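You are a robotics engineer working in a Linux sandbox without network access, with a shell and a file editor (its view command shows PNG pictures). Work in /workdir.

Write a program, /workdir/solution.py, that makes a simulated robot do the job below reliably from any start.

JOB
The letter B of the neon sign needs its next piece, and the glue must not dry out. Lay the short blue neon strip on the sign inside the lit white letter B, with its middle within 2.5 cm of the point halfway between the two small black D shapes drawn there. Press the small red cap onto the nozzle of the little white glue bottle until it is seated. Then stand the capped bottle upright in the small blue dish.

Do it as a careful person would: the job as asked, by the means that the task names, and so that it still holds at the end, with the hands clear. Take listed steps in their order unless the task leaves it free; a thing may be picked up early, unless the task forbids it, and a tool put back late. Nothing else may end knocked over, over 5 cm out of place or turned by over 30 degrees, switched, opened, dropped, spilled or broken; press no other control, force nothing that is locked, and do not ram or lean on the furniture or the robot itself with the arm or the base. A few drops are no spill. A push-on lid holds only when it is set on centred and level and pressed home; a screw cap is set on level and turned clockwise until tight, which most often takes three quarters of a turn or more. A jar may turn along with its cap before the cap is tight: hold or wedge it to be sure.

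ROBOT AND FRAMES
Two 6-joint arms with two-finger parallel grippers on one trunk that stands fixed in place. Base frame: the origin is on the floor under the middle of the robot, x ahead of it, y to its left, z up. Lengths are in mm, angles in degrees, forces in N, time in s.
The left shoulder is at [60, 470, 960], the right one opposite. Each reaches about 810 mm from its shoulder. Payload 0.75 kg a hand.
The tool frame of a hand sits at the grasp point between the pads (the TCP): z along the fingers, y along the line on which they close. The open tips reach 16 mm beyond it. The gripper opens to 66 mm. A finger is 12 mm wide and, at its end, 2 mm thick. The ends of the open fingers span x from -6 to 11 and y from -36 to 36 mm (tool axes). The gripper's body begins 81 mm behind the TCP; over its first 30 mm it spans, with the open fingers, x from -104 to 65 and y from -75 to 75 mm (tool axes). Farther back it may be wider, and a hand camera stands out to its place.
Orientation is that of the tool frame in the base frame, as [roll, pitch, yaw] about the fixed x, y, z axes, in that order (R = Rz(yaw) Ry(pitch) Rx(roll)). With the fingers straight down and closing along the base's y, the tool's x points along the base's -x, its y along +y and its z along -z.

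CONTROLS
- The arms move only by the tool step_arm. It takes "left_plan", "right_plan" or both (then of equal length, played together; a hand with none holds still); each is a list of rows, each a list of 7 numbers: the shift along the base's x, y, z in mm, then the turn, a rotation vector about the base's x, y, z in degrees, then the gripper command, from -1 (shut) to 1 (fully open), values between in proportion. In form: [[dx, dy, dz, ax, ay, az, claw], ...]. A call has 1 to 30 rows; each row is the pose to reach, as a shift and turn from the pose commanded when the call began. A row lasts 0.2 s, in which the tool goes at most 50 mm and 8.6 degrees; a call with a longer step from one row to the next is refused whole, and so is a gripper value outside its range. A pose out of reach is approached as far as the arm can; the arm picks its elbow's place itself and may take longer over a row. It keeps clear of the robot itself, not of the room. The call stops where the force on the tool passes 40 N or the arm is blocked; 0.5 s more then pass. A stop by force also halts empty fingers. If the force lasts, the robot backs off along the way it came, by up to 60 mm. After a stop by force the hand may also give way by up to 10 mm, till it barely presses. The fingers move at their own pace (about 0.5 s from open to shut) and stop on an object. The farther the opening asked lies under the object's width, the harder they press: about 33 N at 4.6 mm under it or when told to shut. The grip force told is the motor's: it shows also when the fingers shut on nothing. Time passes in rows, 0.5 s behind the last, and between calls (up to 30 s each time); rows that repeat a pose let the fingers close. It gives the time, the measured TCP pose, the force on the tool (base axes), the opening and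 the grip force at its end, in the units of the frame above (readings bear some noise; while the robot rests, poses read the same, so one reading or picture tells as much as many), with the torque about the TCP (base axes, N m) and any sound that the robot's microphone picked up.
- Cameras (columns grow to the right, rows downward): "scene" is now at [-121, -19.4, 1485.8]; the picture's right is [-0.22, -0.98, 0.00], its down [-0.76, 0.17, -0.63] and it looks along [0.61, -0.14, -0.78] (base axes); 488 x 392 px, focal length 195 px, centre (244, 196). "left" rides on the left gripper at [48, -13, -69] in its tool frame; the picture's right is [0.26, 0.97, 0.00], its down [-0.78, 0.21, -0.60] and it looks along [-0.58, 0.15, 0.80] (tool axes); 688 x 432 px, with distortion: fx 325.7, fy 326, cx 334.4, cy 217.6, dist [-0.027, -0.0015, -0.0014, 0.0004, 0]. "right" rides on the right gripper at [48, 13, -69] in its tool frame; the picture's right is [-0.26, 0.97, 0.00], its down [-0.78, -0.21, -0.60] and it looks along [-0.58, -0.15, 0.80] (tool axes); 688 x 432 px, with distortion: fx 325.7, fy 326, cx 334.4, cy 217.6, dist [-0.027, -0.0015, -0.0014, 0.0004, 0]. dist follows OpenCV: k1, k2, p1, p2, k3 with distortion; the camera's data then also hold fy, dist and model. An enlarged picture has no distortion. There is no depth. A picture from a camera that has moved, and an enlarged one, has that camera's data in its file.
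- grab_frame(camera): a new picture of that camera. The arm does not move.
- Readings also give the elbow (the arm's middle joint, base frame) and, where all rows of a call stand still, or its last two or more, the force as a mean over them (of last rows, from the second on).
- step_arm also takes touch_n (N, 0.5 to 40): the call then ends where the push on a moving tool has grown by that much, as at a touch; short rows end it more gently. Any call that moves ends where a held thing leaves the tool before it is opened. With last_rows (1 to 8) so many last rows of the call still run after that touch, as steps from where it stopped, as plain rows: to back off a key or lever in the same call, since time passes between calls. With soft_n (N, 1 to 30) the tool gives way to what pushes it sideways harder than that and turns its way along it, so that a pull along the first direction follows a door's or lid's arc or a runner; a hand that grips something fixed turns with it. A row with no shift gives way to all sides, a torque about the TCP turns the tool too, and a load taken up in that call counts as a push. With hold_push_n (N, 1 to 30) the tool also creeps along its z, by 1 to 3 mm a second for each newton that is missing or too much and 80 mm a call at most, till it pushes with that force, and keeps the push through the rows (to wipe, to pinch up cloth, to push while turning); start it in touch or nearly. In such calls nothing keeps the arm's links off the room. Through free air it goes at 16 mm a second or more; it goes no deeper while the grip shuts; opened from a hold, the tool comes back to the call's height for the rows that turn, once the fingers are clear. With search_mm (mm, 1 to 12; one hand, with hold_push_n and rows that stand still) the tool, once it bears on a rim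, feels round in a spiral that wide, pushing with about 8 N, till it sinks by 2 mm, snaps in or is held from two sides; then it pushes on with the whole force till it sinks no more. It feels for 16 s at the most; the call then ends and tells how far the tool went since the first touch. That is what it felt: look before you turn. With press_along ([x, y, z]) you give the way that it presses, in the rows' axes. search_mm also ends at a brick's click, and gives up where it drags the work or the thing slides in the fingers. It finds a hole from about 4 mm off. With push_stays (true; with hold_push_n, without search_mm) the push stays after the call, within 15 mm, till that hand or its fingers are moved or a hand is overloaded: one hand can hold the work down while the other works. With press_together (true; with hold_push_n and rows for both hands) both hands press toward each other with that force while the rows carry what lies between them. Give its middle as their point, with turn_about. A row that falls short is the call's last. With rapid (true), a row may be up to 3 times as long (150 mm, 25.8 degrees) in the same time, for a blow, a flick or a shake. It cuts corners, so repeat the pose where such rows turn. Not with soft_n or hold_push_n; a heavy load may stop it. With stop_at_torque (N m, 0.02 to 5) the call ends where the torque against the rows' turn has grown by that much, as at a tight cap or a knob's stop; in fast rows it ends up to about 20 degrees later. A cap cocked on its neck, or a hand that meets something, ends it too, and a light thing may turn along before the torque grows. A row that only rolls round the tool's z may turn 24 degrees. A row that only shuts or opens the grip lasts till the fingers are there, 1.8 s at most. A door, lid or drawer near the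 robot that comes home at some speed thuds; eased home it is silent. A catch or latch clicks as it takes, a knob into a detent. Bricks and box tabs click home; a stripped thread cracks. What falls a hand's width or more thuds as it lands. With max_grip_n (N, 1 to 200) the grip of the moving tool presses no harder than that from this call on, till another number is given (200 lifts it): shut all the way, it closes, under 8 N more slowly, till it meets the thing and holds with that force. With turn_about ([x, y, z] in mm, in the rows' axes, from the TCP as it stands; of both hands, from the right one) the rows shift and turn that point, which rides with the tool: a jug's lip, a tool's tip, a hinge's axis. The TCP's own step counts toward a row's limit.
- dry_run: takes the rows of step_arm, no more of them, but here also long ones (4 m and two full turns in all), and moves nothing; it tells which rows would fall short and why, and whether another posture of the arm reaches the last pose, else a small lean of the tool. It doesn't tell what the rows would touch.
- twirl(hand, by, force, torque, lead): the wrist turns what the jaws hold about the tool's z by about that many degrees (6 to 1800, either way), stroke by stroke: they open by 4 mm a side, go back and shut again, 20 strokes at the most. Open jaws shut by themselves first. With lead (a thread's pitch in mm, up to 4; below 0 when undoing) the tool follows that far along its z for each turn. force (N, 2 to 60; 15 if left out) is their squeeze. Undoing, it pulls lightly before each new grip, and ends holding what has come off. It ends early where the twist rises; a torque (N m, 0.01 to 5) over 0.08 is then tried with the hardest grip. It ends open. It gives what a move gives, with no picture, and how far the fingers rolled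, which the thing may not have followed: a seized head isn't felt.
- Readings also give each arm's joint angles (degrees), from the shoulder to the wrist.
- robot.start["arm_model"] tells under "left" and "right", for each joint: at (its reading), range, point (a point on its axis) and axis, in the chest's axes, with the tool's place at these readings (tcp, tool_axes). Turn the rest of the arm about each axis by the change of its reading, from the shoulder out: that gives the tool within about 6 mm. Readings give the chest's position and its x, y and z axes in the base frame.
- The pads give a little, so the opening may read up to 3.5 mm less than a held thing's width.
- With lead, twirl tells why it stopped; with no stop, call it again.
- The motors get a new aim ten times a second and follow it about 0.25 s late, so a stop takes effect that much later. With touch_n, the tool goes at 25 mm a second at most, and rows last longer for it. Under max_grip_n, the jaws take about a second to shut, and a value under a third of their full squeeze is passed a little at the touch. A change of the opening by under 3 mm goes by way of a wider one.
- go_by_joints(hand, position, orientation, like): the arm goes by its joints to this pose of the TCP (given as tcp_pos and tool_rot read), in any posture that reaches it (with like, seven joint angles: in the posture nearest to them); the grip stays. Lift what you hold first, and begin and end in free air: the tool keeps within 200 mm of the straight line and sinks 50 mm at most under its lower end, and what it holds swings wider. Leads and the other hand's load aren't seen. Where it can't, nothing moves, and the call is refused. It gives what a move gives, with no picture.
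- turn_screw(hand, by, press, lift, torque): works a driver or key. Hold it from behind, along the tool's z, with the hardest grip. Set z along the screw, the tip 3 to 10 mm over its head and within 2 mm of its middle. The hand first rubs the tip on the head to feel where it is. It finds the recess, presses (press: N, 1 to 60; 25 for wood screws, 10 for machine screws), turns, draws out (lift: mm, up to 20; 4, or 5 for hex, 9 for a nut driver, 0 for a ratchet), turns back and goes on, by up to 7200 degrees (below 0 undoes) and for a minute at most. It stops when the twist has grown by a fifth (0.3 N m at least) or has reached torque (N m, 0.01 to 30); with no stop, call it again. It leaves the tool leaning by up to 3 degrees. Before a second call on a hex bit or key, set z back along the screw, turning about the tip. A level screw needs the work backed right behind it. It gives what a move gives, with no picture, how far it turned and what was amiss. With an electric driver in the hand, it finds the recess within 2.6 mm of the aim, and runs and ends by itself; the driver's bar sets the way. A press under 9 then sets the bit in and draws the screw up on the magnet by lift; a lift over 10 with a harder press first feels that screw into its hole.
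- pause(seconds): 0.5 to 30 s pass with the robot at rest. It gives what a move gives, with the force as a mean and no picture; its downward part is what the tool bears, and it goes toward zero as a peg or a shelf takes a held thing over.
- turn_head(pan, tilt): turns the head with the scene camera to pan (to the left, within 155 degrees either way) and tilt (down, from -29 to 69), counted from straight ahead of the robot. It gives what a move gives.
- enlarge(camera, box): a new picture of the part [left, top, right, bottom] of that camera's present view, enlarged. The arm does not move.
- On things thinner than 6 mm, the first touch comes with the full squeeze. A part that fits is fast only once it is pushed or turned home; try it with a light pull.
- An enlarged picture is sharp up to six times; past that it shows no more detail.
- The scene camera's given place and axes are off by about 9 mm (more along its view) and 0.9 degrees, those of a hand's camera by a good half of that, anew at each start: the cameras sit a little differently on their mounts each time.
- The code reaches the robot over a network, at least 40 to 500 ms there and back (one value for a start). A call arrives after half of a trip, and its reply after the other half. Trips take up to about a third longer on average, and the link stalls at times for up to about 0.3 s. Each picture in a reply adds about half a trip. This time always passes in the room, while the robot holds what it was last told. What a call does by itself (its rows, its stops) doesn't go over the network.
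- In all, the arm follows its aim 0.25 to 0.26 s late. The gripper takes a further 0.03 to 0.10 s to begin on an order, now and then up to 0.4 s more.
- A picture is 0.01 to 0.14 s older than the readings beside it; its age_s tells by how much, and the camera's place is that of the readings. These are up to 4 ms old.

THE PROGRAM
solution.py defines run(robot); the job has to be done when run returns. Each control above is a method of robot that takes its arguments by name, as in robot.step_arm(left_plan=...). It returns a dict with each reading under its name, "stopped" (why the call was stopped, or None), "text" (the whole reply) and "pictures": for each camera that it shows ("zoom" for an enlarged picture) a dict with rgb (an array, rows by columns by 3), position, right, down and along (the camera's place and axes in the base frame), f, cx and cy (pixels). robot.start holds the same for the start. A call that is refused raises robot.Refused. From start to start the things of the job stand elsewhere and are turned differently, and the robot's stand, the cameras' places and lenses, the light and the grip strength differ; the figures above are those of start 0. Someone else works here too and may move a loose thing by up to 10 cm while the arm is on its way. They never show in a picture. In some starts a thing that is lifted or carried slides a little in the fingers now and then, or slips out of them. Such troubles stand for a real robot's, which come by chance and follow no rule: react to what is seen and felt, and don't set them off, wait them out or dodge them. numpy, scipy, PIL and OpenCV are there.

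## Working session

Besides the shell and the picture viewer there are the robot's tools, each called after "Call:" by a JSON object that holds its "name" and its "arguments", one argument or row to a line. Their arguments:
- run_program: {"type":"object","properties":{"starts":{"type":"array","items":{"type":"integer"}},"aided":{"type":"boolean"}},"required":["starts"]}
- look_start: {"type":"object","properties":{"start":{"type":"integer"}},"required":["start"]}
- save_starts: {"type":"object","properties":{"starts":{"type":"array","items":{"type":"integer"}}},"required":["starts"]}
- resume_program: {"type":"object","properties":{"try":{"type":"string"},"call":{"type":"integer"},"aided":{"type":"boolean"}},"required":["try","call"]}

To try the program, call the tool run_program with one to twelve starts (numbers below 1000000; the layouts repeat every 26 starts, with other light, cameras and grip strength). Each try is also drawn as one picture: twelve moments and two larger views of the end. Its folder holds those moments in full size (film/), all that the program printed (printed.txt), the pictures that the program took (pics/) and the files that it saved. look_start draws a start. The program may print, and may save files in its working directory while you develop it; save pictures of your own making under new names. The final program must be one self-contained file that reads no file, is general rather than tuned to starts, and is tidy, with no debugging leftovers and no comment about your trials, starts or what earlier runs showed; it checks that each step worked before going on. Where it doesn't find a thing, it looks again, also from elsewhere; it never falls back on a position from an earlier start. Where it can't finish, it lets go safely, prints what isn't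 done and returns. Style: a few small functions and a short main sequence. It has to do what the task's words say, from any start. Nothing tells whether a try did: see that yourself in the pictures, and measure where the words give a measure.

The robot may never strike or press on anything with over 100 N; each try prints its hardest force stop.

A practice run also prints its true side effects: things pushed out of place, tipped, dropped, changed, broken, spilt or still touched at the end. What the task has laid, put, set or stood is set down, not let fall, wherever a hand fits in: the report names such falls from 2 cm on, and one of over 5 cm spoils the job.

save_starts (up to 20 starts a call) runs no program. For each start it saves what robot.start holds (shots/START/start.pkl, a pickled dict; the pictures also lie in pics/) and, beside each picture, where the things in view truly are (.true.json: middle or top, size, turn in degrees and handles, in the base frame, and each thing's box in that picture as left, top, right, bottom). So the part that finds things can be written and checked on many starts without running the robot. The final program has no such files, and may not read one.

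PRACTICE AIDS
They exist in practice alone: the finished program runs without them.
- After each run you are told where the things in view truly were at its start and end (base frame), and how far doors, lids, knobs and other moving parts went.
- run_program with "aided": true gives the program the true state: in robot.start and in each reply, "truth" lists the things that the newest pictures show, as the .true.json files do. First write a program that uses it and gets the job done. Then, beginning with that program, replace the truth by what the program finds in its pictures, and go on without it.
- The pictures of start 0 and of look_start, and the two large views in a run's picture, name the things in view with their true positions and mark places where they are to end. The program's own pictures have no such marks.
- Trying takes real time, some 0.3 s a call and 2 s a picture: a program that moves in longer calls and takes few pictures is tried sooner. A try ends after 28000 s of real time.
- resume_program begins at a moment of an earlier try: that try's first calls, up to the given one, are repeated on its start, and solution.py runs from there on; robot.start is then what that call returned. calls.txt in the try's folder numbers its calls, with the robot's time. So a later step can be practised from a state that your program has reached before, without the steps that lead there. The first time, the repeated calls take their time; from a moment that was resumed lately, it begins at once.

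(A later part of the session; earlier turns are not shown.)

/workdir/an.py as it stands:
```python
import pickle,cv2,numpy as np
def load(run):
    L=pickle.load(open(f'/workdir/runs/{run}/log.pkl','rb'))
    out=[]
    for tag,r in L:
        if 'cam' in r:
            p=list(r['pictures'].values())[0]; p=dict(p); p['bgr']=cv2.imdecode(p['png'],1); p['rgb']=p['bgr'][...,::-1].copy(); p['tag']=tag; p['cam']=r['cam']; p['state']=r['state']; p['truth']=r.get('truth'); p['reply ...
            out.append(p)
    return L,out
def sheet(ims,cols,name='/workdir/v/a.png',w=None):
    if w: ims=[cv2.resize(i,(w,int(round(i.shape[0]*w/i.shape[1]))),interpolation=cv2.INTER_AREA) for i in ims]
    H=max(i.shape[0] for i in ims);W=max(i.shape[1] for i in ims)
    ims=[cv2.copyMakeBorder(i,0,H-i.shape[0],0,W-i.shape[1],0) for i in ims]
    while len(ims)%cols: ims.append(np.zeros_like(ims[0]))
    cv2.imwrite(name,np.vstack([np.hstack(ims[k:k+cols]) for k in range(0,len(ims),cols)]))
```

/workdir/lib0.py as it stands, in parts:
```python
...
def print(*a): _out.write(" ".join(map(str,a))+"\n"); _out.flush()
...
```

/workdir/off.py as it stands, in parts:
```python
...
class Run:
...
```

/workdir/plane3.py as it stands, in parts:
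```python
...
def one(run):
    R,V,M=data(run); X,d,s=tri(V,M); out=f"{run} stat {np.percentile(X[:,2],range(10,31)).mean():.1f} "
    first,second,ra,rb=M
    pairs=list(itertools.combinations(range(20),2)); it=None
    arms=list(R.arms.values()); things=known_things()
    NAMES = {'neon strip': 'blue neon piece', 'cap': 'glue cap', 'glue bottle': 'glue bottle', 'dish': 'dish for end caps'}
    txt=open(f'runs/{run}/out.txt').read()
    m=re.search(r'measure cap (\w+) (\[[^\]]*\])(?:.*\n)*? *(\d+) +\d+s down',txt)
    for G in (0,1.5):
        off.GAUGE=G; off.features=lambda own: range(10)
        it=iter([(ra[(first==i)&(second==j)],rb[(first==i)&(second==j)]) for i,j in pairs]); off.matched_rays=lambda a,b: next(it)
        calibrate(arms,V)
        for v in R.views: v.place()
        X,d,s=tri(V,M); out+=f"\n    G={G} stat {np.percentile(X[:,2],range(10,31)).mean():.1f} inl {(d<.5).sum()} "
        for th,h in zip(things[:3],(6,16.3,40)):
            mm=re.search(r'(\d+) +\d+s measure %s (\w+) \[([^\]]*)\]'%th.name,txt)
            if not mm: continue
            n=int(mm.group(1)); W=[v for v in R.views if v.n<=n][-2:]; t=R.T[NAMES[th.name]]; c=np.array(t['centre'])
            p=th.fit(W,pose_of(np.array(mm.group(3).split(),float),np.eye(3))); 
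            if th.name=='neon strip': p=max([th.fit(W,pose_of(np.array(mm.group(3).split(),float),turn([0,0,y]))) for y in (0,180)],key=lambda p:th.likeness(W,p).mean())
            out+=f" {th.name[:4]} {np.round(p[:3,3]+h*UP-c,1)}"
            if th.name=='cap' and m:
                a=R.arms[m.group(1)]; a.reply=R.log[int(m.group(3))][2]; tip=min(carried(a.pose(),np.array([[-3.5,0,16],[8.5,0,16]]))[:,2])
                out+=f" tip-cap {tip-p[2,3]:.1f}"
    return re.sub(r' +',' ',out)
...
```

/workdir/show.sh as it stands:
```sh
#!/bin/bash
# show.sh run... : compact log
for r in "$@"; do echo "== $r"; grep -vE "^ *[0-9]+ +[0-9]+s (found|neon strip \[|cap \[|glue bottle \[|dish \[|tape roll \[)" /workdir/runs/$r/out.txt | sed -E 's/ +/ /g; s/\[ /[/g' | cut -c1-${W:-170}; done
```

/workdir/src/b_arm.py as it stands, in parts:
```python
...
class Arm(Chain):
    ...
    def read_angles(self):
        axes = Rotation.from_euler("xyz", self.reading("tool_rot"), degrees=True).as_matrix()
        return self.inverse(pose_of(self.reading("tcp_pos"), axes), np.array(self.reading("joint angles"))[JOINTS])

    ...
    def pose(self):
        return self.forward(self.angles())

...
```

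```bash
cd /workdir && cat src/g_job.py src/dev.py src/x5.py src/x1.py; cat off.py
```

```text
# ---------------------------------------------------------------- the job
# A step is run again and again until it returns True, which it does once it has seen that it is done.

def look_around(shop):
    """Calibrate the arms and find everything."""
    for arm in shop.arms:
        arm.swing(rest_pose(arm))
    views = shop.survey()
    calibrate(shop.arms, views)
    for arm in shop.arms:
        arm.tint = tint_of([view for view in views if view.arm is arm])
    for thing in shop.things:
        thing.find(views)
    shop.letter = find_letter(views)
    homes = [thing.middle() * [1, 1, 0] for thing in (shop.cap, shop.bottle, shop.dish) if not thing.lost]
    shop.spots = [(a + b) / 2 for a, b in itertools.combinations_with_replacement(homes, 2)]
    DEBUG('found', [(t.name, None if t.pose is None else t.pose[:3, 3]) for t in shop.things], shop.letter)
    return True


def lay_strip(shop):
    strip = shop.strip
    if shop.letter is None:
        shop.letter = find_letter(shop.survey())
        raise Setback("the letter B cannot be found")

    def goals():
        return [(shop.letter @ spun(yaw), 6 * np.sin(np.radians(yaw)) ** 2) for yaw in range(0, 360, 5)]

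    def laid():
        miss = strip.pose[:3, 3] - shop.letter[:3, 3]
        DEBUG('strip miss', miss)
        return np.linalg.norm(miss[:2]) < 13 and miss[2] < 8

    return shop.verify(laid, strip) or shop.put_down(shop.fetch(strip, goals), goals)


def press_home(arm, pose, pushes):
    """Go on to a pose and press there, harder and harder, until something snaps; gives the height that is left."""
    arm.glide(pose, pace=2, free=False)
    for _ in range(pushes):
        DEBUG('press', gap(pose, arm.pose()), arm.reading('ft_force'), arm.heard)
        if "snap" in arm.heard or arm.pose()[2, 3] < pose[2, 3] - 6 or not arm.push_down(pose, 3):
            break
    return arm.pose()[2, 3] - pose[2, 3]


def set_cap_on(shop):
    """Lower the cap over the nozzle and press it while it is held; tell whether it snapped home."""
    cap, bottle = shop.cap, shop.bottle

    def goals():
        return any_way_round(shifted(bottle.pose, SEATED * UP))

    arm = shop.fetch(cap, goals, bottle)
    pose, arm.heard = shop.bring_over(arm, goals, bottle, 52), ""
    went_on = arm.come_down(pose, (41, 34, 27, 19, 12, 6)) and -6 < press_home(arm, pose, 4) < 12
    arm.ease()
    if not went_on and "snap" not in arm.heard:
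        raise Setback("the cap missed the nozzle")
    arm.release()
    shop.measure(cap, arm)
    shop.seat = bottle.pose[:3, 3] + SEATED * UP
    miss = cap.pose[:3, 3] - shop.seat
    DEBUG('cap miss', miss, arm.heard)
    if "snap" not in arm.heard and (cap.lost or np.linalg.norm(miss) > 18):
        raise Setback("the cap is not on the nozzle")
    shop.things.remove(cap)                 # from here on it is a part of the bottle
    bottle.parts = bottle_parts(CAP_SHAPE + SEATED * UP, RED)
    bottle.pose, bottle.lost = shifted(bottle.pose, miss * [1, 1, 0]), cap.lost
    return "snap" in arm.heard


def press_cap_top(shop):
    """Press on the top of the cap with the fingers shut; tell whether it is seated."""
    cap, bottle, arm = shop.cap, shop.bottle, shop.arm_for(shop.bottle)
    shop.locate(bottle, arm)
    top = carried(bottle.pose, bottle.height * UP)
    poses = np.array([grasp_at(top, [2.5, 0, 16], pitch, bearing(top - arm.shoulder)) for pitch in range(0, 46, 3)])
    pose = poses[strain(arm, poses, 0, shop.posts(bottle)).argmin()]
    shop.travel(arm, shifted(pose, 30 * UP))
    if not shop.confirm(bottle, arm):
        raise Setback("the glue bottle does not stay where it was seen")
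    arm.grip(0)
    arm.heard = ""
    pressed = arm.come_down(pose, (18, 9)) and press_home(arm, pose, 6) > -6
    arm.ease()
    arm.glide(shifted(pose, 25 * UP), pace=5)
    arm.grip(OPEN)
    if "snap" in arm.heard:
        return True
    cap.pose = shifted(bottle.pose, SEATED * UP)
    shop.measure(cap, arm)
    return pressed and not cap.lost and cap.pose[2, 3] < shop.seat[2] + 1


def cap_bottle(shop):
    bottle = shop.bottle
    shop.search(bottle)
    if not bottle.stands():
        places = shop.places(bottle, pose_of([*bottle.middle()[:2], BENCH], np.eye(3)))
        return shop.put_down(shop.fetch(bottle, lambda: places), lambda: places)
    return set_cap_on(shop) if shop.cap in shop.things else press_cap_top(shop)


def stand_bottle(shop):
    bottle, dish = shop.bottle, shop.dish

    def goals():
        return any_way_round(pose_of(dish.pose[:3, 3] + 4 * UP, np.eye(3)))

    def stood():
        miss = carried(np.linalg.inv(dish.pose), bottle.pose[:3, 3])
        DEBUG('bottle miss', miss)
        return bottle.stands() and np.all(np.abs(miss) < [20, 12, 10])

    return shop.verify(stood, bottle, dish) or shop.put_down(shop.fetch(bottle, goals, dish), goals, dish)


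def clear_hands(shop):
    shop.park()
    return True


def persist(step, shop, robot):
    """Run a step until it is done; gives what kept it from being done, or None."""
    reason = "it does not hold"
    for _ in range(10):
        try:
            shop.put_back()
            if step(shop):
                return None
        except Setback as setback:
            DEBUG('SETBACK', setback)
            reason = setback
        except (Trouble, robot.Refused) as trouble:
            DEBUG('TROUBLE', trouble)
            return trouble
    return reason


def run(robot):
    shop, troubles = Shop(robot), {}
    # Each step with the one that it needs; the strip is checked again at the end.
    for step, needed in ((look_around, None), (lay_strip, look_around), (cap_bottle, look_around),
                         (stand_bottle, cap_bottle), (lay_strip, look_around), (clear_hands, None)):
        troubles[step] = troubles.get(needed) or persist(step, shop, robot)
    for step, trouble in troubles.items():
        if trouble:
            print(f"Not done: {step.__name__.replace('_', ' ')}: {trouble}")


# ======== DEV ========
import pickle, time as _time, traceback
np.set_printoptions(suppress=True, linewidth=200, precision=2)
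_out = open("out.txt", "w")
LOG = []
def say(*a):
    _out.write(" ".join(str(np.round(x, 2)) if isinstance(x, (float, np.floating)) else str(x) for x in a) + "\n"); _out.flush()
class Proxy:
    def __init__(s, robot):
        s._r = robot; s.start = robot.start; s.Refused = robot.Refused; s.T = {}; s.n = 0; s.t = 0
        s._log('start', {}, robot.start)
    def _log(s, name, kw, r):
        for t in r.get('truth', []): s.T[t['name']] = t
        s.t = r.get('time', s.t)
        r2 = dict(r)
        if r.get('pictures'):
            r2['pictures'] = {c: {**{k: v for k, v in p.items() if k != 'rgb'}, 'png': cv2.imencode('.png', p['rgb'][..., ::-1])[1]} for c, p in r['pictures'].items()}
        LOG.append((name, kw, r2))
        for k in ('left', 'right'):
            if k + '_plan' in kw and np.linalg.norm(r[k + '_ft_force']) > 33: say('   FORCE', s.n, r[k + '_ft_force'])
        if r.get('stopped'): say('   STOPPED', s.n, r['stopped'])
        for k in r:
            if 'sound' in k or 'heard' in k or 'micro' in k: say('   SOUND', s.n, k, r[k])
    def __getattr__(s, name):
        f = getattr(s._r, name)
        def call(**kw):
            r = f(**kw); s.n += 1; s._log(name, kw, r); return r
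        return call
VIEWS = []
_vi = View.__init__
def _vinit(self, picture, arm):
    _vi(self, picture, arm); self.n = len(LOG) - 1
    VIEWS.append(dict(n=self.n, side=arm.side, angles=self.angles, width=arm.reading('width'), opening=arm.opening))
View.__init__ = _vinit
ARMS = []
_ai = Arm.__init__
def _ainit(self, *a):
    _ai(self, *a); ARMS.append(self)
Arm.__init__ = _ainit
MOVES = []
_fo = Arm.follow
def _follow(self, path, free=True):
    q0 = self.angles(); res = _fo(self, path, free)
    MOVES.append(dict(n=len(LOG) - 1, side=self.side, q0=q0, path=np.array(path), q1=self.angles(), lead=self.aim - self.read_angles(), err=gap(self.forward(path[-1]), self.pose())))
    return res
Arm.follow = _follow
_main = run
def run(robot):
    global PROXY
    p = PROXY = Proxy(robot)
    try:
        _main(p)
        if p.T: report(p)
    except Exception: say(traceback.format_exc()); print(traceback.format_exc()[-600:])
    finally: pickle.dump(dict(log=LOG, views=VIEWS, moves=MOVES, errors={a.side: a.errors for a in ARMS}), open('log.pkl', 'wb'))
def resumed(robot, run, n):
    D = pickle.load(open(f'/workdir/runs/{run}/log.pkl', 'rb')); arms = []
    for s in ('left', 'right'):
        a = Arm(robot, s); a.errors = D['errors'][s]
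        m = [m for m in D['moves'] if m['side'] == s and m['n'] <= n][-1]
        a.aim = m['q1'] - a.errors[:6] + m['lead']; a.lead = [m for m in D['moves'] if m['side'] == s and m['n'] <= n][-2]['lead']
        for name, kw, r in D['log'][m['n'] + 1:n + 1]:
            if s + '_plan' in kw: a.aim = a.inverse(advanced(a.forward(a.aim), np.array(kw[s + '_plan'][-1][:6])), a.aim)
        a.opening = max(a.reading('width'), 0); arms.append(a)
    return arms
def st(arm, tag, P=None):
    say(tag, arm.robot.n, arm.pose()[:3, 3], '' if P is None else gap(P, arm.pose()), 'F', arm.reading('ft_force'), 'w', arm.reading('width'), arm.reading('grip_force'))
def DEBUG(*a):
    if a[0] in ('D',) or a[0] in NAMES and a[4] < 0: return
    say(f'{PROXY.n:3d} {PROXY.t:4.0f}s', *a)
NAMES = {'neon strip': 'blue neon piece', 'cap': 'glue cap', 'glue bottle': 'glue bottle', 'dish': 'dish for end caps', 'tape roll': 'nearly used up roll of clear tape'}
def TRUE(thing, pose):
    t = PROXY.T.get(NAMES[thing.name])
    if t is None: return ''
    c = np.array(t.get('centre') or t['top']); h = {'neon strip': 6, 'cap': 16.3, 'glue bottle': 40, 'dish': 4}[thing.name]
    return f"vs true {np.round(carried(pose, UP * h) - c, 1)} tilt {t.get('tilt')}/{np.degrees(np.arccos(min(1, pose[2, 2]))):.0f}"

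def report(p):
    S = {t['name']: t for _, _, r in LOG[::-1] for t in r.get('truth', [])}
    c = lambda T, n: np.array(T[n].get('centre') or T[n]['top'])
    goal = c(S, 'neon sign') + [-65, 323, 0]
    out = f"RESULT strip {np.round(c(p.T, NAMES['neon strip']) - goal)} tilt {p.T[NAMES['neon strip']].get('tilt')} cap {c(p.T, 'glue cap') - c(p.T, 'glue bottle')} bottle {c(p.T, 'glue bottle') - c(p.T, NAMES['dish'])}"
    say(out)

# ---- dev: drop each listed thing once, at a random point of its carry
DROP = ['neon strip', 'cap', 'glue bottle']
_play = Arm.play
_STATE = {}
def _dropping(self, aims, **options):
    if 'rng' not in _STATE:
        _STATE['rng'] = np.random.default_rng(int(abs(sum(self.robot.start['left_tcp_pos']) + 3 * sum(self.robot.start['right_tcp_pos'])) * 10))
    if self.load is not None and self.load.name in DROP:
        k = _STATE.setdefault(self.load.name, [int(_STATE['rng'].integers(1, 3)), 0, _STATE['rng'].uniform(.2, .9)])
        k[1] += 1
        if k[1] == k[0]:
            cut = max(1, int(len(aims) * k[2]))
            _play(self, aims[:cut], **options)
            say('INJECT drop', self.load.name, (self.pose() @ self.held)[:3, 3])
            self.robot.step_arm(**{f'{self.side}_plan': [[0, 0, 0, 0, 0, 0, 2 * (self.load.width + 12) / OPEN - 1]] * 3})
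            aims = aims[cut:] or aims[-1:]
    return _play(self, aims, **options)
Arm.play = _dropping

def run(robot):
    arms = resumed(robot, '015_start8', 106); arm = arms[0]
    def show(tag):
        t = robot.T['glue cap']; b = robot.T['glue bottle']
        say(tag, arm.pose()[:3, 3], arm.reading('ft_force'), arm.reading('width'), 'cap', t['centre'], t.get('tilt'), b['centre'], b.get('tilt'), arm.heard)
    arm.opening = 0; pose = arm.pose()
    arm.play([arm.aim]); show('start')
    arm.ease(); show('eased')
    arm.look()
    arm.grip(35); show('open')
    arm.glide(shifted(arm.pose(), 55 * UP), pace=5); show('up')
    arm.grip(0)
    top = np.array([438.79, 171.85, 901.13 + 32.6])
    R = pose[:3, :3]
    P = pose_of(top - R @ [2.5, 0, 16], R)
    arm.come_down(P, (15, 6)); show('over'); arm.look()
    arm.glide(P, pace=2, free=False); show('on')
    for i in range(8):
        arm.push_down(P, 3); show('push')
        if 'snap' in arm.heard: break
    arm.look()
    arm.ease(); arm.glide(shifted(arm.pose(), 25 * UP), pace=5); show('end')
"""offline access to a dev run"""
import pickle,sys,os,glob,time,types
def source(parts):
    return ''.join(open('/workdir/src/'+p).read() for p in parts)
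PARTS=sorted(os.path.basename(p) for p in glob.glob('/workdir/src/[a-m]_*.py'))
exec(source(PARTS))
from an import sheet
np.set_printoptions(suppress=True,linewidth=200,precision=2)
class Run:
    def __init__(s,run):
        s.D=pickle.load(open(f'/workdir/runs/{run}/log.pkl','rb')); s.log=s.D['log']; s.moves=s.D['moves']; s.name=run
        rb=types.SimpleNamespace(start=s.log[0][2])
        s.arms={h:Arm(rb,h) for h in ('left','right')}
        for h,a in s.arms.items(): a.errors=s.D['errors'][h]
        s.T={}
        for _,_,r in s.log[::-1]:
            for t in r.get('truth',[]): s.T[t['name']]=t
        s.views=[]
        for v in s.D['views']:
            if s.log[v['n']][0] not in ('grab_frame','enlarge') or any(w.n==v['n'] for w in s.views): continue
            a=s.arms[v['side']]; p=dict(list(s.log[v['n']][2]['pictures'].values())[0]); p['rgb']=cv2.imdecode(p['png'],1)[...,::-1]
            a.reply=[r for _,_,r in s.log[:v['n']+1] if 'left_tcp_pos' in r][-1]
            w=View(p,a); w.n=v['n']; w.width=v['width']; w.truth={t['name']:t for t in s.log[v['n']][2].get('truth',[])}; s.views.append(w)
        for a in s.arms.values():
            V=[v for v in s.views[:20] if v.arm is a]
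            if V: a.tint=tint_of(V)
VERB=[0]
def DEBUG(*a):
    if VERB[0]: print('   ',*[np.round(x,2) if isinstance(x,(float,np.floating)) else x for x in a])
RUNS=[f'014_start{i}' for i in range(6)]+['012_start1','012_start4','012_start8','012_start20','012_start22','012_start21','012_start15','012_start18','006_start0','006_start3']
def bgr(v): return v.rgb[...,::-1].copy()
def ortho(views, box, z, res=1.0):
    x0,x1,y0,y1=box
    X,Y=np.meshgrid(np.arange(x1,x0,-res),np.arange(y1,y0,-res),indexing='ij'); P=np.stack([X,Y,0*X+z],-1); out=[]
    for v in views:
        u=v.pixels(P).astype(np.float32); im=cv2.remap(v.rgb.astype(np.float32),u[...,0],u[...,1],cv2.INTER_LINEAR,borderValue=(np.nan,)*3)
        out.append(im)
    return np.array(out)
def draw(v,thing,pose,im=None,col=(0,255,255)):
    im=bgr(v) if im is None else im
    for pts,_ in thing.parts:
        h=cv2.convexHull(np.clip(v.pixels(carried(pose,pts)),-2000,3000).astype(np.float32))
        cv2.polylines(im,[np.int32(h*16)],True,col,1,cv2.LINE_AA,4)
    return im
def evid(v,colour):
    e=evidence(v,(colour,)); return cv2.cvtColor(np.uint8(127+127*e),cv2.COLOR_GRAY2BGR)
```

```bash
cd /workdir && ./show.sh 021_start57 021_start56 | grep -vE "^ *[0-9]+ [0-9]+s (D |press)" | head -150
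```

```text
== 021_start57
 [0.02 -1. 0. -8.88]
 [0. 0. 1. 854. ]
 [0. 0. 0. 1. ]]
 43 78s strip miss [67.07 90.06 0.74]
 43 78s move neon strip left cost 4.56 pitch 39.0 39.0 slack 55.91 58.89 [43. 47. 61. -33. 44. 55.] [51. 47. 62. -25. 38. 40.]
 43 78s move neon strip left cost 4.56 pitch 39.0 39.0 slack 55.91 58.89 [43. 47. 61. -33. 44. 55.] [51. 47. 62. -25. 38. 40.]
 51 119s measure neon strip left [586.92 81.58 855.47] shift [-1.77 0.39 0.73 0. 0. 0.62] [0.46 0.65] vs true [8.9 1.6 1.5] tilt 0/0
 51 119s move neon strip left cost 4.55 pitch 39.0 39.0 slack 56.5 58.89 [43. 47. 61. -33. 45. 56.] [51. 47. 62. -25. 38. 40.]
 54 123s confirm neon strip shift [-1. 0. 0.03] 0.54 1.04 vs true [7.9 1.6 1.5] tilt 0/0
 58 129s down [-0.53 -1.06 -0.32]
 59 131s gripped [-0.04 -2.11 -0.23 -0.54 -0.48 -0.39] 7.0 20.6
INJECT drop neon strip [538.91 9.83 888.04]
 64 138s SETBACK the neon strip slipped out of the fingers
 78 165s measure neon strip left [537.54 10.21 856.16] shift [-1.69 0.94 0.2 0. 0. 0.25] [0.56 0.65] vs true [8.5 1.2 2.2] tilt 0/0
 78 165s move neon strip left cost 4.05 pitch 39.0 39.0 slack 58.39 58.89 [49. 46. 62. -27. 39. 44.] [51. 47. 62. -25. 38. 40.]
 78 165s move neon strip left cost 4.05 pitch 39.0 39.0 slack 58.39 58.89 [49. 46. 62. -27. 39. 44.] [51. 47. 62. -25. 38. 40.]
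 82 176s measure neon strip left [538.92 10.14 856.2 ] shift [1.38 -0.07 0.03 0. 0. -0.59] [0.64 0.49] vs true [9.9 1.1 2.2] tilt 0/0
 82 176s move neon strip left cost 4.03 pitch 39.0 39.0 slack 58.06 58.89 [49. 47. 62. -27. 39. 43.] [51. 47. 62. -25. 38. 40.]
 85 180s confirm neon strip shift [-2.78 0.74 -0.14] 0.79 1.02 vs true [7.1 1.9 2.1] tilt 0/0
 89 186s down [2.97 -2.92 5.07]
 94 192s down [2.53 2.4 0.9 ]
 98 198s down [0.26 1.61 -0.87]
 99 200s gripped [1.22 3.24 -0.81 -0.28 -0.05 -0.37] 7.2 17.3
112 216s set [0.46 0.28 3.82 -0.18 -0.46 -0.56]
114 219s strip miss [0.57 0.17 1.88]
119 231s measure neon strip left [523.78 -9.71 855.38] shift [1.59 -1. -0.5 0. 0. 1.58] [0.52 0.68] vs true [9.8 1.3 1.4] tilt 0/0
119 231s strip miss [2.16 -0.84 1.38]
119 231s move cap left cost 0.02 pitch 3.0 3.0 slack 63.12 131.68 [53. 42. 64. 0. 72. -5.] [39. 22. 88. 0. 67. -0.]
119 231s move cap left cost 0.02 pitch 3.0 3.0 slack 63.12 131.68 [53. 42. 64. 0. 72. -5.] [39. 22. 88. 0. 67. -0.]
124 244s measure glue bottle left [415.78 183.51 850.39] shift [0.17 -0.57 0.76 0. 0. 2.26] [0.58 0.68] vs true [7.8 -0.5 0.4] tilt 0/0
129 256s measure cap left [386.97 39.78 849.55] shift [-0.59 0.33 0.47 0. 0. 1.17] [0.89 0.85] vs true [7. -0.2 -0.2] tilt 0/0
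129 256s move cap left cost 0.02 pitch 3.0 3.0 slack 63.65 130.96 [53. 41. 64. 0. 72. -3.] [39. 22. 88. -0. 68. 2.]
132 261s confirm cap shift [-0.09 0.19 0. ] 0.74 0.87 vs true [6.9 -0. -0.2] tilt 0/0
136 267s down [-0.32 0.02 0.77]
137 269s gripped [-2.36 -1.85 0.93 0.36 -0.11 0.12] 18.3 20.0
INJECT drop cap [397.93 65.11 948.38]
 SOUND 143 heard thud
144 278s SETBACK the cap slipped out of the fingers
157 304s measure cap left [396.63 65.95 849.53] shift [-0.14 -0.3 -0.7 0. 0. 3.61] [0.76 0.87] vs true [7.6 -0.1 -0.2] tilt 0/0
157 304s move cap left cost 0.01 pitch 0.0 0.0 slack 67.13 120.65 [50. 41. 66. -0. 74. -5.] [39. 24. 85. 0. 72. 2.]
157 304s move cap left cost 0.01 pitch 0.0 0.0 slack 67.13 120.65 [50. 41. 66. -0. 74. -5.] [39. 24. 85. 0. 72. 2.]
162 316s measure glue bottle left [415.68 183.57 850.59] shift [-0.1 0.06 0.2 0. 0. -1.27] [0.59 0.7 ] vs true [7.7 -0.4 0.6] tilt 0/0
167 328s measure cap left [396.75 65.99 849.42] shift [0.12 0.04 -0.11 0. 0. -0.18] [0.82 0.86] vs true [7.8 -0. -0.3] tilt 0/0
167 328s move cap left cost 0.01 pitch 0.0 0.0 slack 67.1 120.7 [50. 41. 66. 0. 74. 5.] [39. 24. 85. 0. 72. 1.]
170 333s confirm cap shift [-0.1 0.11 -0.39] 0.85 0.98 vs true [7.6 0.1 -0.7] tilt 0/0
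176 342s down [0.96 -0.16 5.28]
182 352s down [0.75 -1.33 7.48]
188 360s down [0.27 -0.1 5.4 ]
189 362s gripped [0.69 0.81 5.3 -0.41 -0.31 0.46] 18.6 19.8
197 372s confirm glue bottle shift [-0.25 0.26 -0.33] 0.72 1.0 vs true [7.4 -0.2 0.3] tilt 0/0
198 372s in hand cap [1.75 -1.65 -6.72 2.15 7. -0.09] [0.78 0.83 0.83] vs true [8.1 0.7 -1.4] tilt 2/1 vs true [11.9 -1.6 -8.3] tilt 2/7
217 400s measure cap left [413.18 184.15 905.77] shift [-1.21 0.4 7.98 0. 0. -0.51] [0.83 0.85] vs true [8.2 0.1 -0.9] tilt 3/0
217 400s cap miss [-2.25 0.32 5.01] 
221 411s measure glue bottle left [413.46 184.01 854.83] shift [0.28 -0.14 4.57 0. 0. -0.8 ] [0.56 0.69] vs true [6.5 0. 4.8] tilt 0/0
223 414s confirm glue bottle shift [0. 0. -0.01] 0.71 1.0 vs true [6.5 0. 4.8] tilt 0/0
 SOUND 230 heard snap
233 430s bottle miss [-26.17 89.28 4.42]
233 430s move glue bottle left cost 0.0 pitch 0.0 0.0 slack 131.28 178.8 [39. 25. 88. 0. 67. 0.] [28. 17. 102. 0. 62. -2.]
233 430s move glue bottle left cost 0.0 pitch 0.0 0.0 slack 131.28 178.8 [39. 25. 88. 0. 67. 0.] [28. 17. 102. 0. 62. -2.]
238 441s measure dish left [415.96 277.1 851.05] shift [-0.38 0.09 0.64 0. 0. -0.19] [0.81 0.78] vs true [7. 0.1 1. ] tilt None/0
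242 452s measure glue bottle left [413.75 184.13 849.92] shift [0.29 0.12 -4.9 0. 0. 1.14] [0.6 0.67] vs true [7.8 0.1 -0.1] tilt 0/0
242 452s move glue bottle left cost 0.0 pitch 0.0 0.0 slack 132.43 178.97 [39. 26. 88. 0. 66. 1.] [28. 17. 102. 0. 62. -2.]
245 456s confirm glue bottle shift [-0.08 0.2 0. ] 0.77 0.99 vs true [7.7 0.3 -0.1] tilt 0/0
249 464s down [-0.91 1.26 -3.5 ]
250 466s gripped [-0.92 1.38 -3.72 0.1 0.38 -0.28] 29.9 16.5
INJECT drop glue bottle [415.89 201.62 884.15]
255 473s SETBACK the glue bottle slid in the fingers
256 473s in hand glue bottle [1.86 -0.88 -37.91 -0.16 -0.36 -0. ] [-0.58 -0.05 0.18 0.43 0.46 0.44] vs true [6.1 1.4 36.3] tilt 2/0 vs true [7.7 0.6 -1.6] tilt 2/1
271 492s bottle miss [-27.33 88.4 -2.83]
271 492s move glue bottle left cost 0.0 pitch 0.0 0.0 slack 132.83 178.97 [39. 26. 89. 0. 66. 1.] [28. 17. 102. 0. 62. -2.]
271 492s move glue bottle left cost 0.0 pitch 0.0 0.0 slack 132.83 178.97 [39. 26. 89. 0. 66. 1.] [28. 17. 102. 0. 62. -2.]
277 504s measure dish left [421.07 304.21 851.33] shift [5.11 27.11 0.29 0. 0. -4.32] [0.87 0.84] vs true [7.1 0.2 1.3] tilt None/0
281 515s measure glue bottle left [413.42 182.31 850.03] shift [-0.75 -2.28 1.81 0. 0. 0.37] [0.53 0.66] vs true [7.4 -0.7 0. ] tilt 0/0
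281 515s move glue bottle left cost 0.01 pitch 0.0 0.0 slack 131.54 186.09 [39. 26. 88. 0. 66. 2.] [25. 15. 103. 0. 61. 5.]
284 520s confirm glue bottle shift [-0.09 0.26 0.02] 0.76 1.0 vs true [7.3 -0.4 0.1] tilt 0/0
288 527s down [-0.44 1.16 -1.57]
289 529s gripped [0.24 0.63 -1.95 0.41 0.04 0.86] 29.9 16.0
296 537s confirm dish shift [0.22 -0.07 -0.22] 0.51 1.0 vs true [7.3 0.1 1.1] tilt None/0
297 537s in hand glue bottle [1.33 -0.9 -2.09 -0.03 -1.29 -0. ] [0.59 0.66 0.64 0.61 0.37 0.26] vs true [8. 1. 0.2] tilt 0/0 vs true [8.4 0.1 -1.9] tilt 0/2
303 545s set [0.11 -0.38 -0.86 0.01 0.1 0.1 ]
305 548s bottle miss [-0.19 0.33 1.14]
310 559s measure glue bottle left [419.21 303.71 853.74] shift [-2.12 -0.05 1.48 0. 0. 2.27] [0.62 0.62] vs true [8.2 -0.3 -0.3] tilt 0/0
316 573s measure dish left [421.58 304.15 850.39] shift [0.29 0.02 -0.73 0. 0. 0.13] [0.39 0.38] vs true [7.6 0.2 0.4] tilt None/0
316 573s bottle miss [2.02 1.32 3.36]
316 573s strip miss [2.16 -0.84 1.38]
321 585s measure neon strip left [523.78 -9.95 855.36] shift [-0. -0.24 -0.02 0. 0. -0.43] [0.46 0.71] vs true [9.8 1.1 1.4] tilt 0/0
321 585s strip miss [2.16 -1.07 1.36]
RESULT strip [1. -8. 3.] tilt 0 cap [0. 0. 27.] bottle [-3. 0. 40.]
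== 021_start56
 [-0.02 1. 0. -210. ]
 [0. 0. 1. 854. ]
 [0. 0. 0. 1. ]]
 43 75s strip miss [65.93 89.55 1.14]
 43 75s move neon strip right cost 2.57 pitch 30.0 30.0 slack 57.69 167.9 [39. 45. 62. -22. 51. 47.] [35. 24. 99. -24. 32. 44.]
 43 75s move neon strip right cost 2.57 pitch 30.0 30.0 slack 57.69 167.9 [39. 45. 62. -22. 51. 47.] [35. 24. 99. -24. 32. 44.]
 48 111s measure neon strip right [580.38 -120.02 855.46] shift [-0.98 0.43 0.32 0. 0. 0.76] [0.68 0.57] vs true [2.4 -0. 1.5] tilt 0/0
 48 111s move neon strip right cost 2.52 pitch 30.0 30.0 slack 58.92 167.9 [39. 44. 62. -22. 50. 46.] [35. 24. 99. -24. 32. 44.]
 51 118s confirm neon strip shift [-0.35 0.1 -0.06] 0.64 1.01 vs true [2. 0.1 1.4] tilt 0/0
 55 124s down [3.28 2.41 4.64]
 59 129s down [0.86 0.61 0.14]
 60 131s gripped [0.97 0.69 0.24 0.11 -0.82 0.01] 7.0 14.7
INJECT drop neon strip [529.4 -198.17 889.29]
 66 139s SETBACK the neon strip slipped out of the fingers
 80 164s measure neon strip right [529.27 -196.83 855.67] shift [-0.42 0.41 0.19 0. 0. 0.1 ] [0.69 0.65] vs true [1.3 1.2 1.7] tilt 0/0
 80 164s move neon strip right cost 0.48 pitch 6.0 6.0 slack 67.25 84.92 [31. 40. 66. -2. 69. 20.] [31. 36. 73. -3. 66. 28.]
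 80 164s move neon strip right cost 0.48 pitch 6.0 6.0 slack 67.25 84.92 [31. 40. 66. -2. 69. 20.] [31. 36. 73. -3. 66. 28.]
 85 175s measure neon strip right [529.49 -196.77 856.08] shift [0.21 0.06 0.41 0. 0. -0.07] [0.75 0.63] vs true [1.5 1.2 2.1] tilt 0/0
 85 175s move neon strip right cost 0.49 pitch 6.0 6.0 slack 66.95 84.92 [31. 40. 66. -2. 69. 20.] [31. 36. 73. -3. 66. 28.]
 88 182s confirm neon strip shift [-0.71 -0.06 -0.01] 0.74 1.0 vs true [0.8 1.2 2.1] tilt 0/0
 92 187s down [0.35 -0.22 -0.74]
 93 189s gripped [0.55 -0.82 -0.64 0.23 -0.24 -0.12] 7.0 15.0
106 204s set [1.17 -0.51 3.72 0.19 -0.85 -0.47]
108 207s strip miss [1.41 -0.42 1.66]
113 216s measure neon strip right [516.76 -208.84 855.56] shift [-0.08 1.59 -0.1 0. 0. 2.75] [0.7 0.65] vs true [1.8 1.2 1.6] tilt 0/0
113 216s strip miss [1.33 1.17 1.56]
113 216s move cap right cost 0.3 pitch 18.0 18.0 slack 210.62 65.33 [44. 16. 110. -1. 36. 4.] [57. 36. 65. -0. 61. 1.]
113 216s move cap right cost 0.3 pitch 18.0 18.0 slack 210.62 65.33 [44. 16. 110. -1. 36. 4.] [57. 36. 65. -0. 61. 1.]
117 226s measure glue bottle right [374.53 19.72 850.75] shift [-0.27 -0.11 0.15 0. 0. 0.55] [0.61 0.69] vs true [1.5 -0.3 0.7] tilt 0/0
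122 238s measure cap right [380.76 -159.63 849.62] shift [0.2 0.88 -0.1 0. 0. 4.17] [0.88 0.9 ] vs true [0.8 0.4 -0.1] tilt 0/0
122 238s move cap right cost 0.3 pitch 18.0 18.0 slack 209.93 65.53 [44. 16. 110. 1. 36. -3.] [57. 36. 65. -0. 61. 0.]
125 243s confirm cap shift [-0.08 0.02 -0.05] 0.88 0.99 vs true [0.7 0.4 -0.1] tilt 0/0
129 249s down [0.34 -0.34 1.75]
130 250s gripped [0.23 -0.64 1.65 -0.02 -0.19 -0.01] 19.8 20.8
INJECT drop cap [388.14 -129.77 951.18]
 SOUND 136 heard thud
137 260s SETBACK the cap slipped out of the fingers
150 285s measure cap right [388.3 -130.75 849.33] shift [0.36 0.97 -0.41 0. 0. 0.65] [0.75 0.89] vs true [1.3 0.3 -0.4] tilt 0/0
150 285s move cap right cost 0.3 pitch 18.0 18.0 slack 184.94 65.53 [46. 20. 103. -2. 39. 4.] [57. 36. 65. -0. 61. 0.]
150 285s move cap right cost 0.3 pitch 18.0 18.0 slack 184.94 65.53 [46. 20. 103. -2. 39. 4.] [57. 36. 65. -0. 61. 0.]
155 296s measure glue bottle right [374.83 20.09 850.48] shift [0.3 0.38 -0.27 0. 0. 2.31] [0.56 0.69] vs true [1.8 0.1 0.5] tilt 0/0
160 308s measure cap right [388.18 -130.82 849.43] shift [-0.12 -0.07 0.1 0. 0. -0.23] [0.77 0.88] vs true [1.2 0.2 -0.3] tilt 0/0
160 308s move cap right cost 0.3 pitch 18.0 18.0 slack 185.03 65.1 [46. 20. 103. -2. 39. 5.] [57. 36. 65. 1. 61. -3.]
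163 314s confirm cap shift [-0.08 0.01 -0.16] 0.89 1.0 vs true [1.1 0.2 -0.4] tilt 0/0
169 323s down [0.53 0.96 2.86]
170 324s gripped [1.27 1.73 3.05 0.72 -1.2 -0.38] 19.5 20.5
179 335s confirm glue bottle shift [-0.1 0.12 -0.31] 0.72 1.0 vs true [1.7 0.2 0.2] tilt 0/0
180 335s in hand cap [0.9 0.96 0.53 -3.23 -0.08 -0.64] [0.74 0.85 0.86] vs true [1.4 -0.5 -1.2] tilt 2/0 vs true [2.3 1.4 -0.7] tilt 2/4
 SOUND 189 heard snap
197 359s measure cap right [374.14 19.97 900.16] shift [0.73 1.11 0.25 0. 0. 0.42] [0.89 0.9 ] vs true [1.1 -0. -0.5] tilt 0/0
197 359s cap miss [-0.59 -0.25 -0.5 ] snap
197 359s bottle miss [37.28 70.95 -0.01]
197 359s move glue bottle left cost 0.67 pitch 27.0 27.0 slack 136.61 65.63 [56. 27. 90. -4. 36. 8.] [52. 41. 65. -1. 47. 2.]
197 359s move glue bottle left cost 0.67 pitch 27.0 27.0 slack 136.61 65.63 [56. 27. 90. -4. 36. 8.] [52. 41. 65. -1. 47. 2.]
205 377s measure dish left [445.18 -16.27 851.99] shift [-0.25 0.37 1.81 0. 0. 0.25] [0.88 0.59] vs true [2.2 -0.3 2. ] tilt None/0
209 386s measure glue bottle left [375.03 20.17 850.48] shift [0.89 0.2 0.31 0. 0. 3.17] [0.71 0.78] vs true [2. 0.2 0.5] tilt 0/0
209 386s move glue bottle left cost 0.66 pitch 27.0 27.0 slack 136.42 65.71 [54. 27. 90. 2. 36. -5.] [52. 41. 65. -1. 47. 2.]
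212 390s confirm glue bottle shift [-0.01 -0.14 -0.26] 0.78 1.0 vs true [2. 0. 0.2] tilt 0/0
216 397s down [-0.69 -0.79 -0.61]
217 399s gripped [-0.76 -1.79 -0.81 -0.64 -0.26 -0.32] 29.8 16.4
```

```bash
cd /workdir && grep -H " down " runs/020_start*/out.txt runs/021_start*/out.txt | sed -E 's/runs\///; s/\/out.txt//; s/ +/ /g' | awk '{printf "%s | ", $0; if (NR%3==0) print ""}'
```

```text
020_start17: 55 128s down [-0.01 0.08 -0.34 0.17 -0.08 -0.04] | 020_start17: 92 202s down [ 0.39 0.25 1.2 0.01 -0.02 0.3 ] | 020_start17:130 272s down [-0.07 1.04 -3.74 -0.2 0.05 0.4 ] | 
020_start17:180 369s down [-0.74 -0.14 -1.62 0.01 -0.26 0.1 ] | 020_start17:231 465s down [-0.15 1.25 -2.18 0.51 -0.13 0.02] | 020_start17:282 562s down [ 1.27 -0.25 -0.01 -0.17 -0.28 -0.25] | 
020_start17:333 659s down [-0.04 0.2 -2.21 0.18 0.19 0.16] | 020_start17:385 758s down [-0.96 -0.91 -1.77 0.1 -0.07 0.01] | 020_start17:438 859s down [-0.42 0.24 -2.42 0.46 0.35 -0.17] | 
020_start17:500 987s down [-0.86 -0.6 -2.01 -0.48 -0.08 -0.02] | 020_start17:551 1082s down [ 1.81 2.67 -3.57 0.6 0.1 0.16] | 020_start19: 54 128s down [ 0.92 2.71 1.59 0. -1.05 0.66] | 
020_start19: 87 190s down [ 0.31 0.4 1.07 0.08 -0.42 -0.08] | 020_start19:143 289s down [-1.1 1.58 -6.05 0.56 0.52 0.38] | 020_start23: 54 124s down [ 0.86 1.61 1.74 0.12 -0.22 -0.06] | 
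020_start23: 87 185s down [ 0.49 1.47 2.91 0.73 -1.01 0.24] | 020_start23:128 255s down [ 0.95 -0.64 -0.04 0.05 -0.17 0.25] | 020_start24: 56 131s down [ 0.3 -0.15 0.77 -0.41 0.02 0.12] | 
020_start24: 90 196s down [ 0.2 -0.37 0.79 0.15 -0.31 -0.13] | 020_start24:171 336s down [ 0.07 -0.15 -3.08 0.1 -0.01 0.19] | 020_start25: 57 154s down [ 1.28 -0.5 0.6 -0.31 -0.57 0.37] | 
020_start25: 95 244s down [ 0.96 -1.21 2.33 -0.54 -0.61 0.05] | 020_start25:133 328s down [-0.76 0.18 -1.56 0. 0.35 0.04] | 020_start31: 56 125s down [ 0.31 0.77 -0.79 0.31 -0.07 -0.11] | 
020_start31: 91 193s down [-0.36 -2.84 1.07 -0.58 -0.26 -0.39] | 020_start31:110 232s down [-0.43 0.4 0.6 0. 0. -0.56] | 020_start31:150 305s down [ 0.28 0.9 -1.9 0.02 -0.1 -0.17] | 
020_start37: 57 150s down [-0.43 -0.05 -0.02 0.31 -0.25 0.07] | 020_start37: 93 229s down [-0.99 0.67 2.16 -0.28 -0.01 0.71] | 020_start37:149 345s down [-0.13 0.87 -0.6 0.37 0. 0.02] | 
020_start44: 59 143s down [ 1.43 2.08 2.78 0.56 -0.95 0.25] | 020_start44: 90 207s down [ 0.28 0.18 1.67 0.31 -0.35 0.19] | 020_start44:128 281s down [ 0.59 0.47 -2.02 -0.23 -0.06 0.12] | 
020_start46: 55 125s down [ 0.03 2.05 -0.04 0.17 -0.65 0.35] | 020_start46: 88 186s down [-0.22 0.14 1.92 0.25 -0.11 0.25] | 020_start46:132 263s down [ 0.92 1.22 -2.42 0.26 0.06 -0.05] | 
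020_start48: 55 134s down [-0.33 0.92 1.12 0.28 -0.43 0.07] | 020_start48: 89 202s down [ 0.31 0.45 2.31 0.18 -0.38 0.51] | 020_start48:128 272s down [ 0.1 0.72 -0.78 0.55 0.24 -0.08] | 
021_start52: 55 126s down [0.27 1.25 0.73] | 021_start52: 84 181s down [ 0.46 0.94 -0.42] | 021_start52: 98 207s down [0.93 1.19 0.31] | 
021_start52:136 274s down [1.68 0.39 0.72] | 021_start53: 58 139s down [ 1.33 -0.99 0.09] | 021_start53: 88 198s down [-0.06 -0.59 -0.08] | 
021_start53:131 284s down [-0.71 0.06 2.08] | 021_start54: 56 128s down [1.28 1.53 0.69] | 021_start54: 89 188s down [ 0.71 -0.6 0.99] | 
021_start54:128 256s down [ 0.28 -0.96 1.89] | 021_start55: 58 137s down [-1.13 -0.16 0.71] | 021_start55: 91 191s down [ 0.12 -1.33 -0.22] | 
021_start55:131 271s down [-1.46 1.38 1.71] | 021_start55:174 354s down [ 0.09 1.2 -1.53] | 021_start55:196 397s down [-0.43 -0.73 -1.73] | 
021_start55:218 440s down [ 0.28 -0.49 -0.93] | 021_start55:240 482s down [-0.75 0.5 -1.88] | 021_start55:262 525s down [ 0.65 -0.02 -1.71] | 
021_start55:284 568s down [-0.49 1.65 -1.56] | 021_start55:306 611s down [-0.85 -0.28 -1.47] | 021_start55:327 653s down [ 0.31 -0.35 -1.31] | 
021_start55:348 694s down [-0.25 -0.48 -1.9 ] | 021_start56: 55 124s down [3.28 2.41 4.64] | 021_start56: 59 129s down [0.86 0.61 0.14] | 
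021_start56: 92 187s down [ 0.35 -0.22 -0.74] | 021_start56:129 249s down [ 0.34 -0.34 1.75] | 021_start56:169 323s down [0.53 0.96 2.86] | 
021_start56:216 397s down [-0.69 -0.79 -0.61] | 021_start57: 58 129s down [-0.53 -1.06 -0.32] | 021_start57: 89 186s down [ 2.97 -2.92 5.07] | 
021_start57: 94 192s down [2.53 2.4 0.9 ] | 021_start57: 98 198s down [ 0.26 1.61 -0.87] | 021_start57:136 267s down [-0.32 0.02 0.77] | 
021_start57:176 342s down [ 0.96 -0.16 5.28] | 021_start57:182 352s down [ 0.75 -1.33 7.48] | 021_start57:188 360s down [ 0.27 -0.1 5.4 ] | 
021_start57:249 464s down [-0.91 1.26 -3.5 ] | 021_start57:288 527s down [-0.44 1.16 -1.57] | 
```

```bash
cd /workdir && cat > /tmp/t1.py <<'E'
import sys; sys.path.insert(0,'/workdir')
from off import *
R=Run('021_start57'); a=R.arms['left']
for n in list(range(130,138))+list(range(168,190)):
    name,kw,r=R.log[n]
    if 'left_tcp_pos' not in r: continue
    a.reply=r
    T={t['name']:t for t in r.get('truth',[])}
    print(n,name,len(kw.get('left_plan',[])),np.round(kw['left_plan'][-1][:3],1) if 'left_plan' in kw else '', a.pose()[:3,3], r['left_ft_force'], r['left_width'], T.get('glue cap',{}).get('centre'), a.read_angles())
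E
python3 /tmp/t1.py
```

```text
130 step_arm 12 [44.6 -8.   2. ] [386.9   41.35 936.48] [-11.5, 13.8, -2.4] 39.1 [380.0, 40.0, 866.0] [50.78 37.89 56.66  5.24 85.09 -2.31]
131 step_arm 5 [ -1.3  -2.2 -40.4] [388.79  39.32 900.42] [2.2, -2.1, 6.4] 39.1 [380.0, 40.0, 866.0] [51.13 38.98 61.68  4.21 78.06 -1.47]
133 step_arm 6 [ -1.8  -1.8 -19.4] [386.82  37.49 879.28] [1.4, -1.3, 4.8] 39.1 [380.0, 40.0, 866.0] [51.4  40.19 63.61  4.26 75.02 -1.64]
134 step_arm 4 [ 3.7  2.7 -7.3] [389.27  38.67 872.82] [1.8, -2.6, 5.8] 39.1 [380.0, 40.0, 866.0] [50.93 40.81 63.75  4.8  74.42 -2.3 ]
135 step_arm 5 [-2.6 -1.2 -9.1] [387.76  38.34 866.75] [7.8, -7.6, 14.0] 39.1 [380.0, 40.0, 866.0] [51.3  41.13 64.36  4.17 73.62 -1.42]
136 step_arm 2 [ 1.1 -1.   9.4] [387.66  38.35 866.74] [1.7, -0.9, 4.1] 39.1 [380.0, 40.0, 866.0] [51.31 41.19 64.25  4.17 73.76 -1.29]
137 step_arm 3 [0. 0. 0.] [385.63  36.48 866.9 ] [1.4, -2.1, 3.1] 18.3 [376.0, 39.0, 867.0] [51.67 41.14 64.3   3.96 73.63 -0.98]
168 step_arm 11 [ 48.4 -10.9   6.2] [398.1   65.65 933.99] [-16.8, 16.9, -3.5] 38.9 [389.0, 66.0, 866.0] [48.3  37.07 58.56  4.98 86.48  6.18]
169 step_arm 5 [ -2.2  -0.5 -38.3] [398.41  64.77 899.26] [2.5, -1.9, 5.5] 38.9 [389.0, 66.0, 866.0] [48.74 38.26 63.14  3.92 80.39  6.66]
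171 step_arm 6 [  0.4  -0.2 -19.2] [397.88  64.4  880.7 ] [1.3, -1.7, 5.6] 38.9 [389.0, 66.0, 866.0] [48.72 39.11 65.25  4.16 77.3   6.68]
172 step_arm 4 [ 1.6  0.9 -9.7] [399.41  63.94 871.11] [1.2, -1.6, 4.6] 38.9 [389.0, 66.0, 866.0] [48.65 39.98 65.56  4.08 76.13  6.75]
173 step_arm 5 [-2.1 -0.6 -8.1] [399.49  64.03 870.61] [-1.9, 1.3, 12.9] 39.1 [389.0, 66.0, 866.0] [48.61 39.86 65.88  4.15 75.73  6.47]
174 step_arm 5 [-1.2 -1.  -2. ] [399.58  63.97 870.3 ] [9.0, -7.3, 19.2] 39.1 [389.0, 66.0, 866.0] [48.69 39.67 66.29  3.92 75.22  6.87]
175 step_arm 6 [-0. -0. -3.] [399.56  64.05 870.23] [6.5, -5.8, 20.8] 39.1 [389.0, 66.0, 866.0] [48.66 39.43 66.75  3.99 74.7   6.69]
176 step_arm 2 [ 3.1 -0.8 18.5] [399.37  64.16 870.31] [-2.4, 1.5, 3.1] 39.1 [389.0, 66.0, 866.0] [48.67 39.46 66.66  4.   74.87  6.41]
177 step_arm 4 [-0.6 -2.3 17.2] [398.07  63.92 879.65] [-7.5, 10.2, -3.6] 38.9 [389.0, 66.0, 866.0] [48.69 39.45 64.84  4.27 77.59  6.26]
178 step_arm 4 [ -0.8   4.7 -22.3] [397.78  65.25 870.81] [-0.9, 0.8, 5.8] 38.9 [389.0, 66.0, 866.0] [48.79 39.96 65.65  3.83 76.59  6.68]
179 step_arm 5 [ 1.6 -0.2 -7.7] [398.72  64.46 870.18] [3.2, -4.8, 18.4] 39.1 [389.0, 66.0, 866.0] [48.66 39.97 65.76  4.13 76.09  7.34]
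180 step_arm 5 [-0.8 -0.7 -2. ] [399.    64.03 870.21] [2.4, -4.3, 19.0] 39.1 [389.0, 66.0, 866.0] [48.67 39.92 65.85  4.11 75.84  7.55]
181 step_arm 6 [-0.5 -0.4 -3. ] [399.17  63.96 870.47] [-1.9, 0.6, 20.3] 39.1 [389.0, 66.0, 866.0] [48.56 39.75 66.11  4.39 75.51  7.54]
182 step_arm 2 [ 2.1 -1.4 18.9] [399.16  63.   872.51] [-13.5, 13.3, 0.0] 38.9 [389.0, 66.0, 866.0] [48.55 39.84 65.53  4.6  76.06  7.53]
183 step_arm 3 [ 1.3 -2.7 28.9] [399.16  62.91 880.05] [0.5, -0.5, -8.8] 38.9 [389.0, 66.0, 866.0] [48.7  39.81 64.11  4.19 78.02  7.01]
184 step_arm 4 [ -2.2   4.  -18.8] [397.81  64.34 870.5 ] [6.7, -7.0, -1.3] 38.9 [389.0, 66.0, 866.0] [48.73 39.66 66.27  4.16 75.66  6.28]
185 step_arm 4 [  0.1   2.9 -23.6] [398.59  64.2  870.35] [2.3, -4.2, 13.4] 38.9 [389.0, 66.0, 866.0] [48.71 39.62 66.37  4.06 75.36  7.06]
186 step_arm 5 [-0.2 -0.2 -1.9] [398.69  64.24 870.49] [-9.2, 8.0, 12.4] 38.9 [389.0, 66.0, 866.0] [48.62 39.68 66.23  4.27 75.51  6.93]
187 step_arm 6 [-1.  -0.8 -3.1] [398.78  64.22 870.42] [4.2, -5.3, 22.2] 38.9 [389.0, 66.0, 866.0] [48.62 39.54 66.5   4.25 75.18  7.02]
188 step_arm 2 [ 1.6 -1.3 18.8] [398.68  64.22 870.42] [1.4, -2.8, 3.9] 38.9 [389.0, 66.0, 866.0] [48.63 39.52 66.53  4.25 75.17  7.02]
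189 step_arm 3 [0. 0. 0.] [399.1   65.13 870.33] [0.2, -1.3, 1.8] 18.6 [390.0, 67.0, 867.0] [48.56 39.53 66.54  4.16 75.27  6.99]
```

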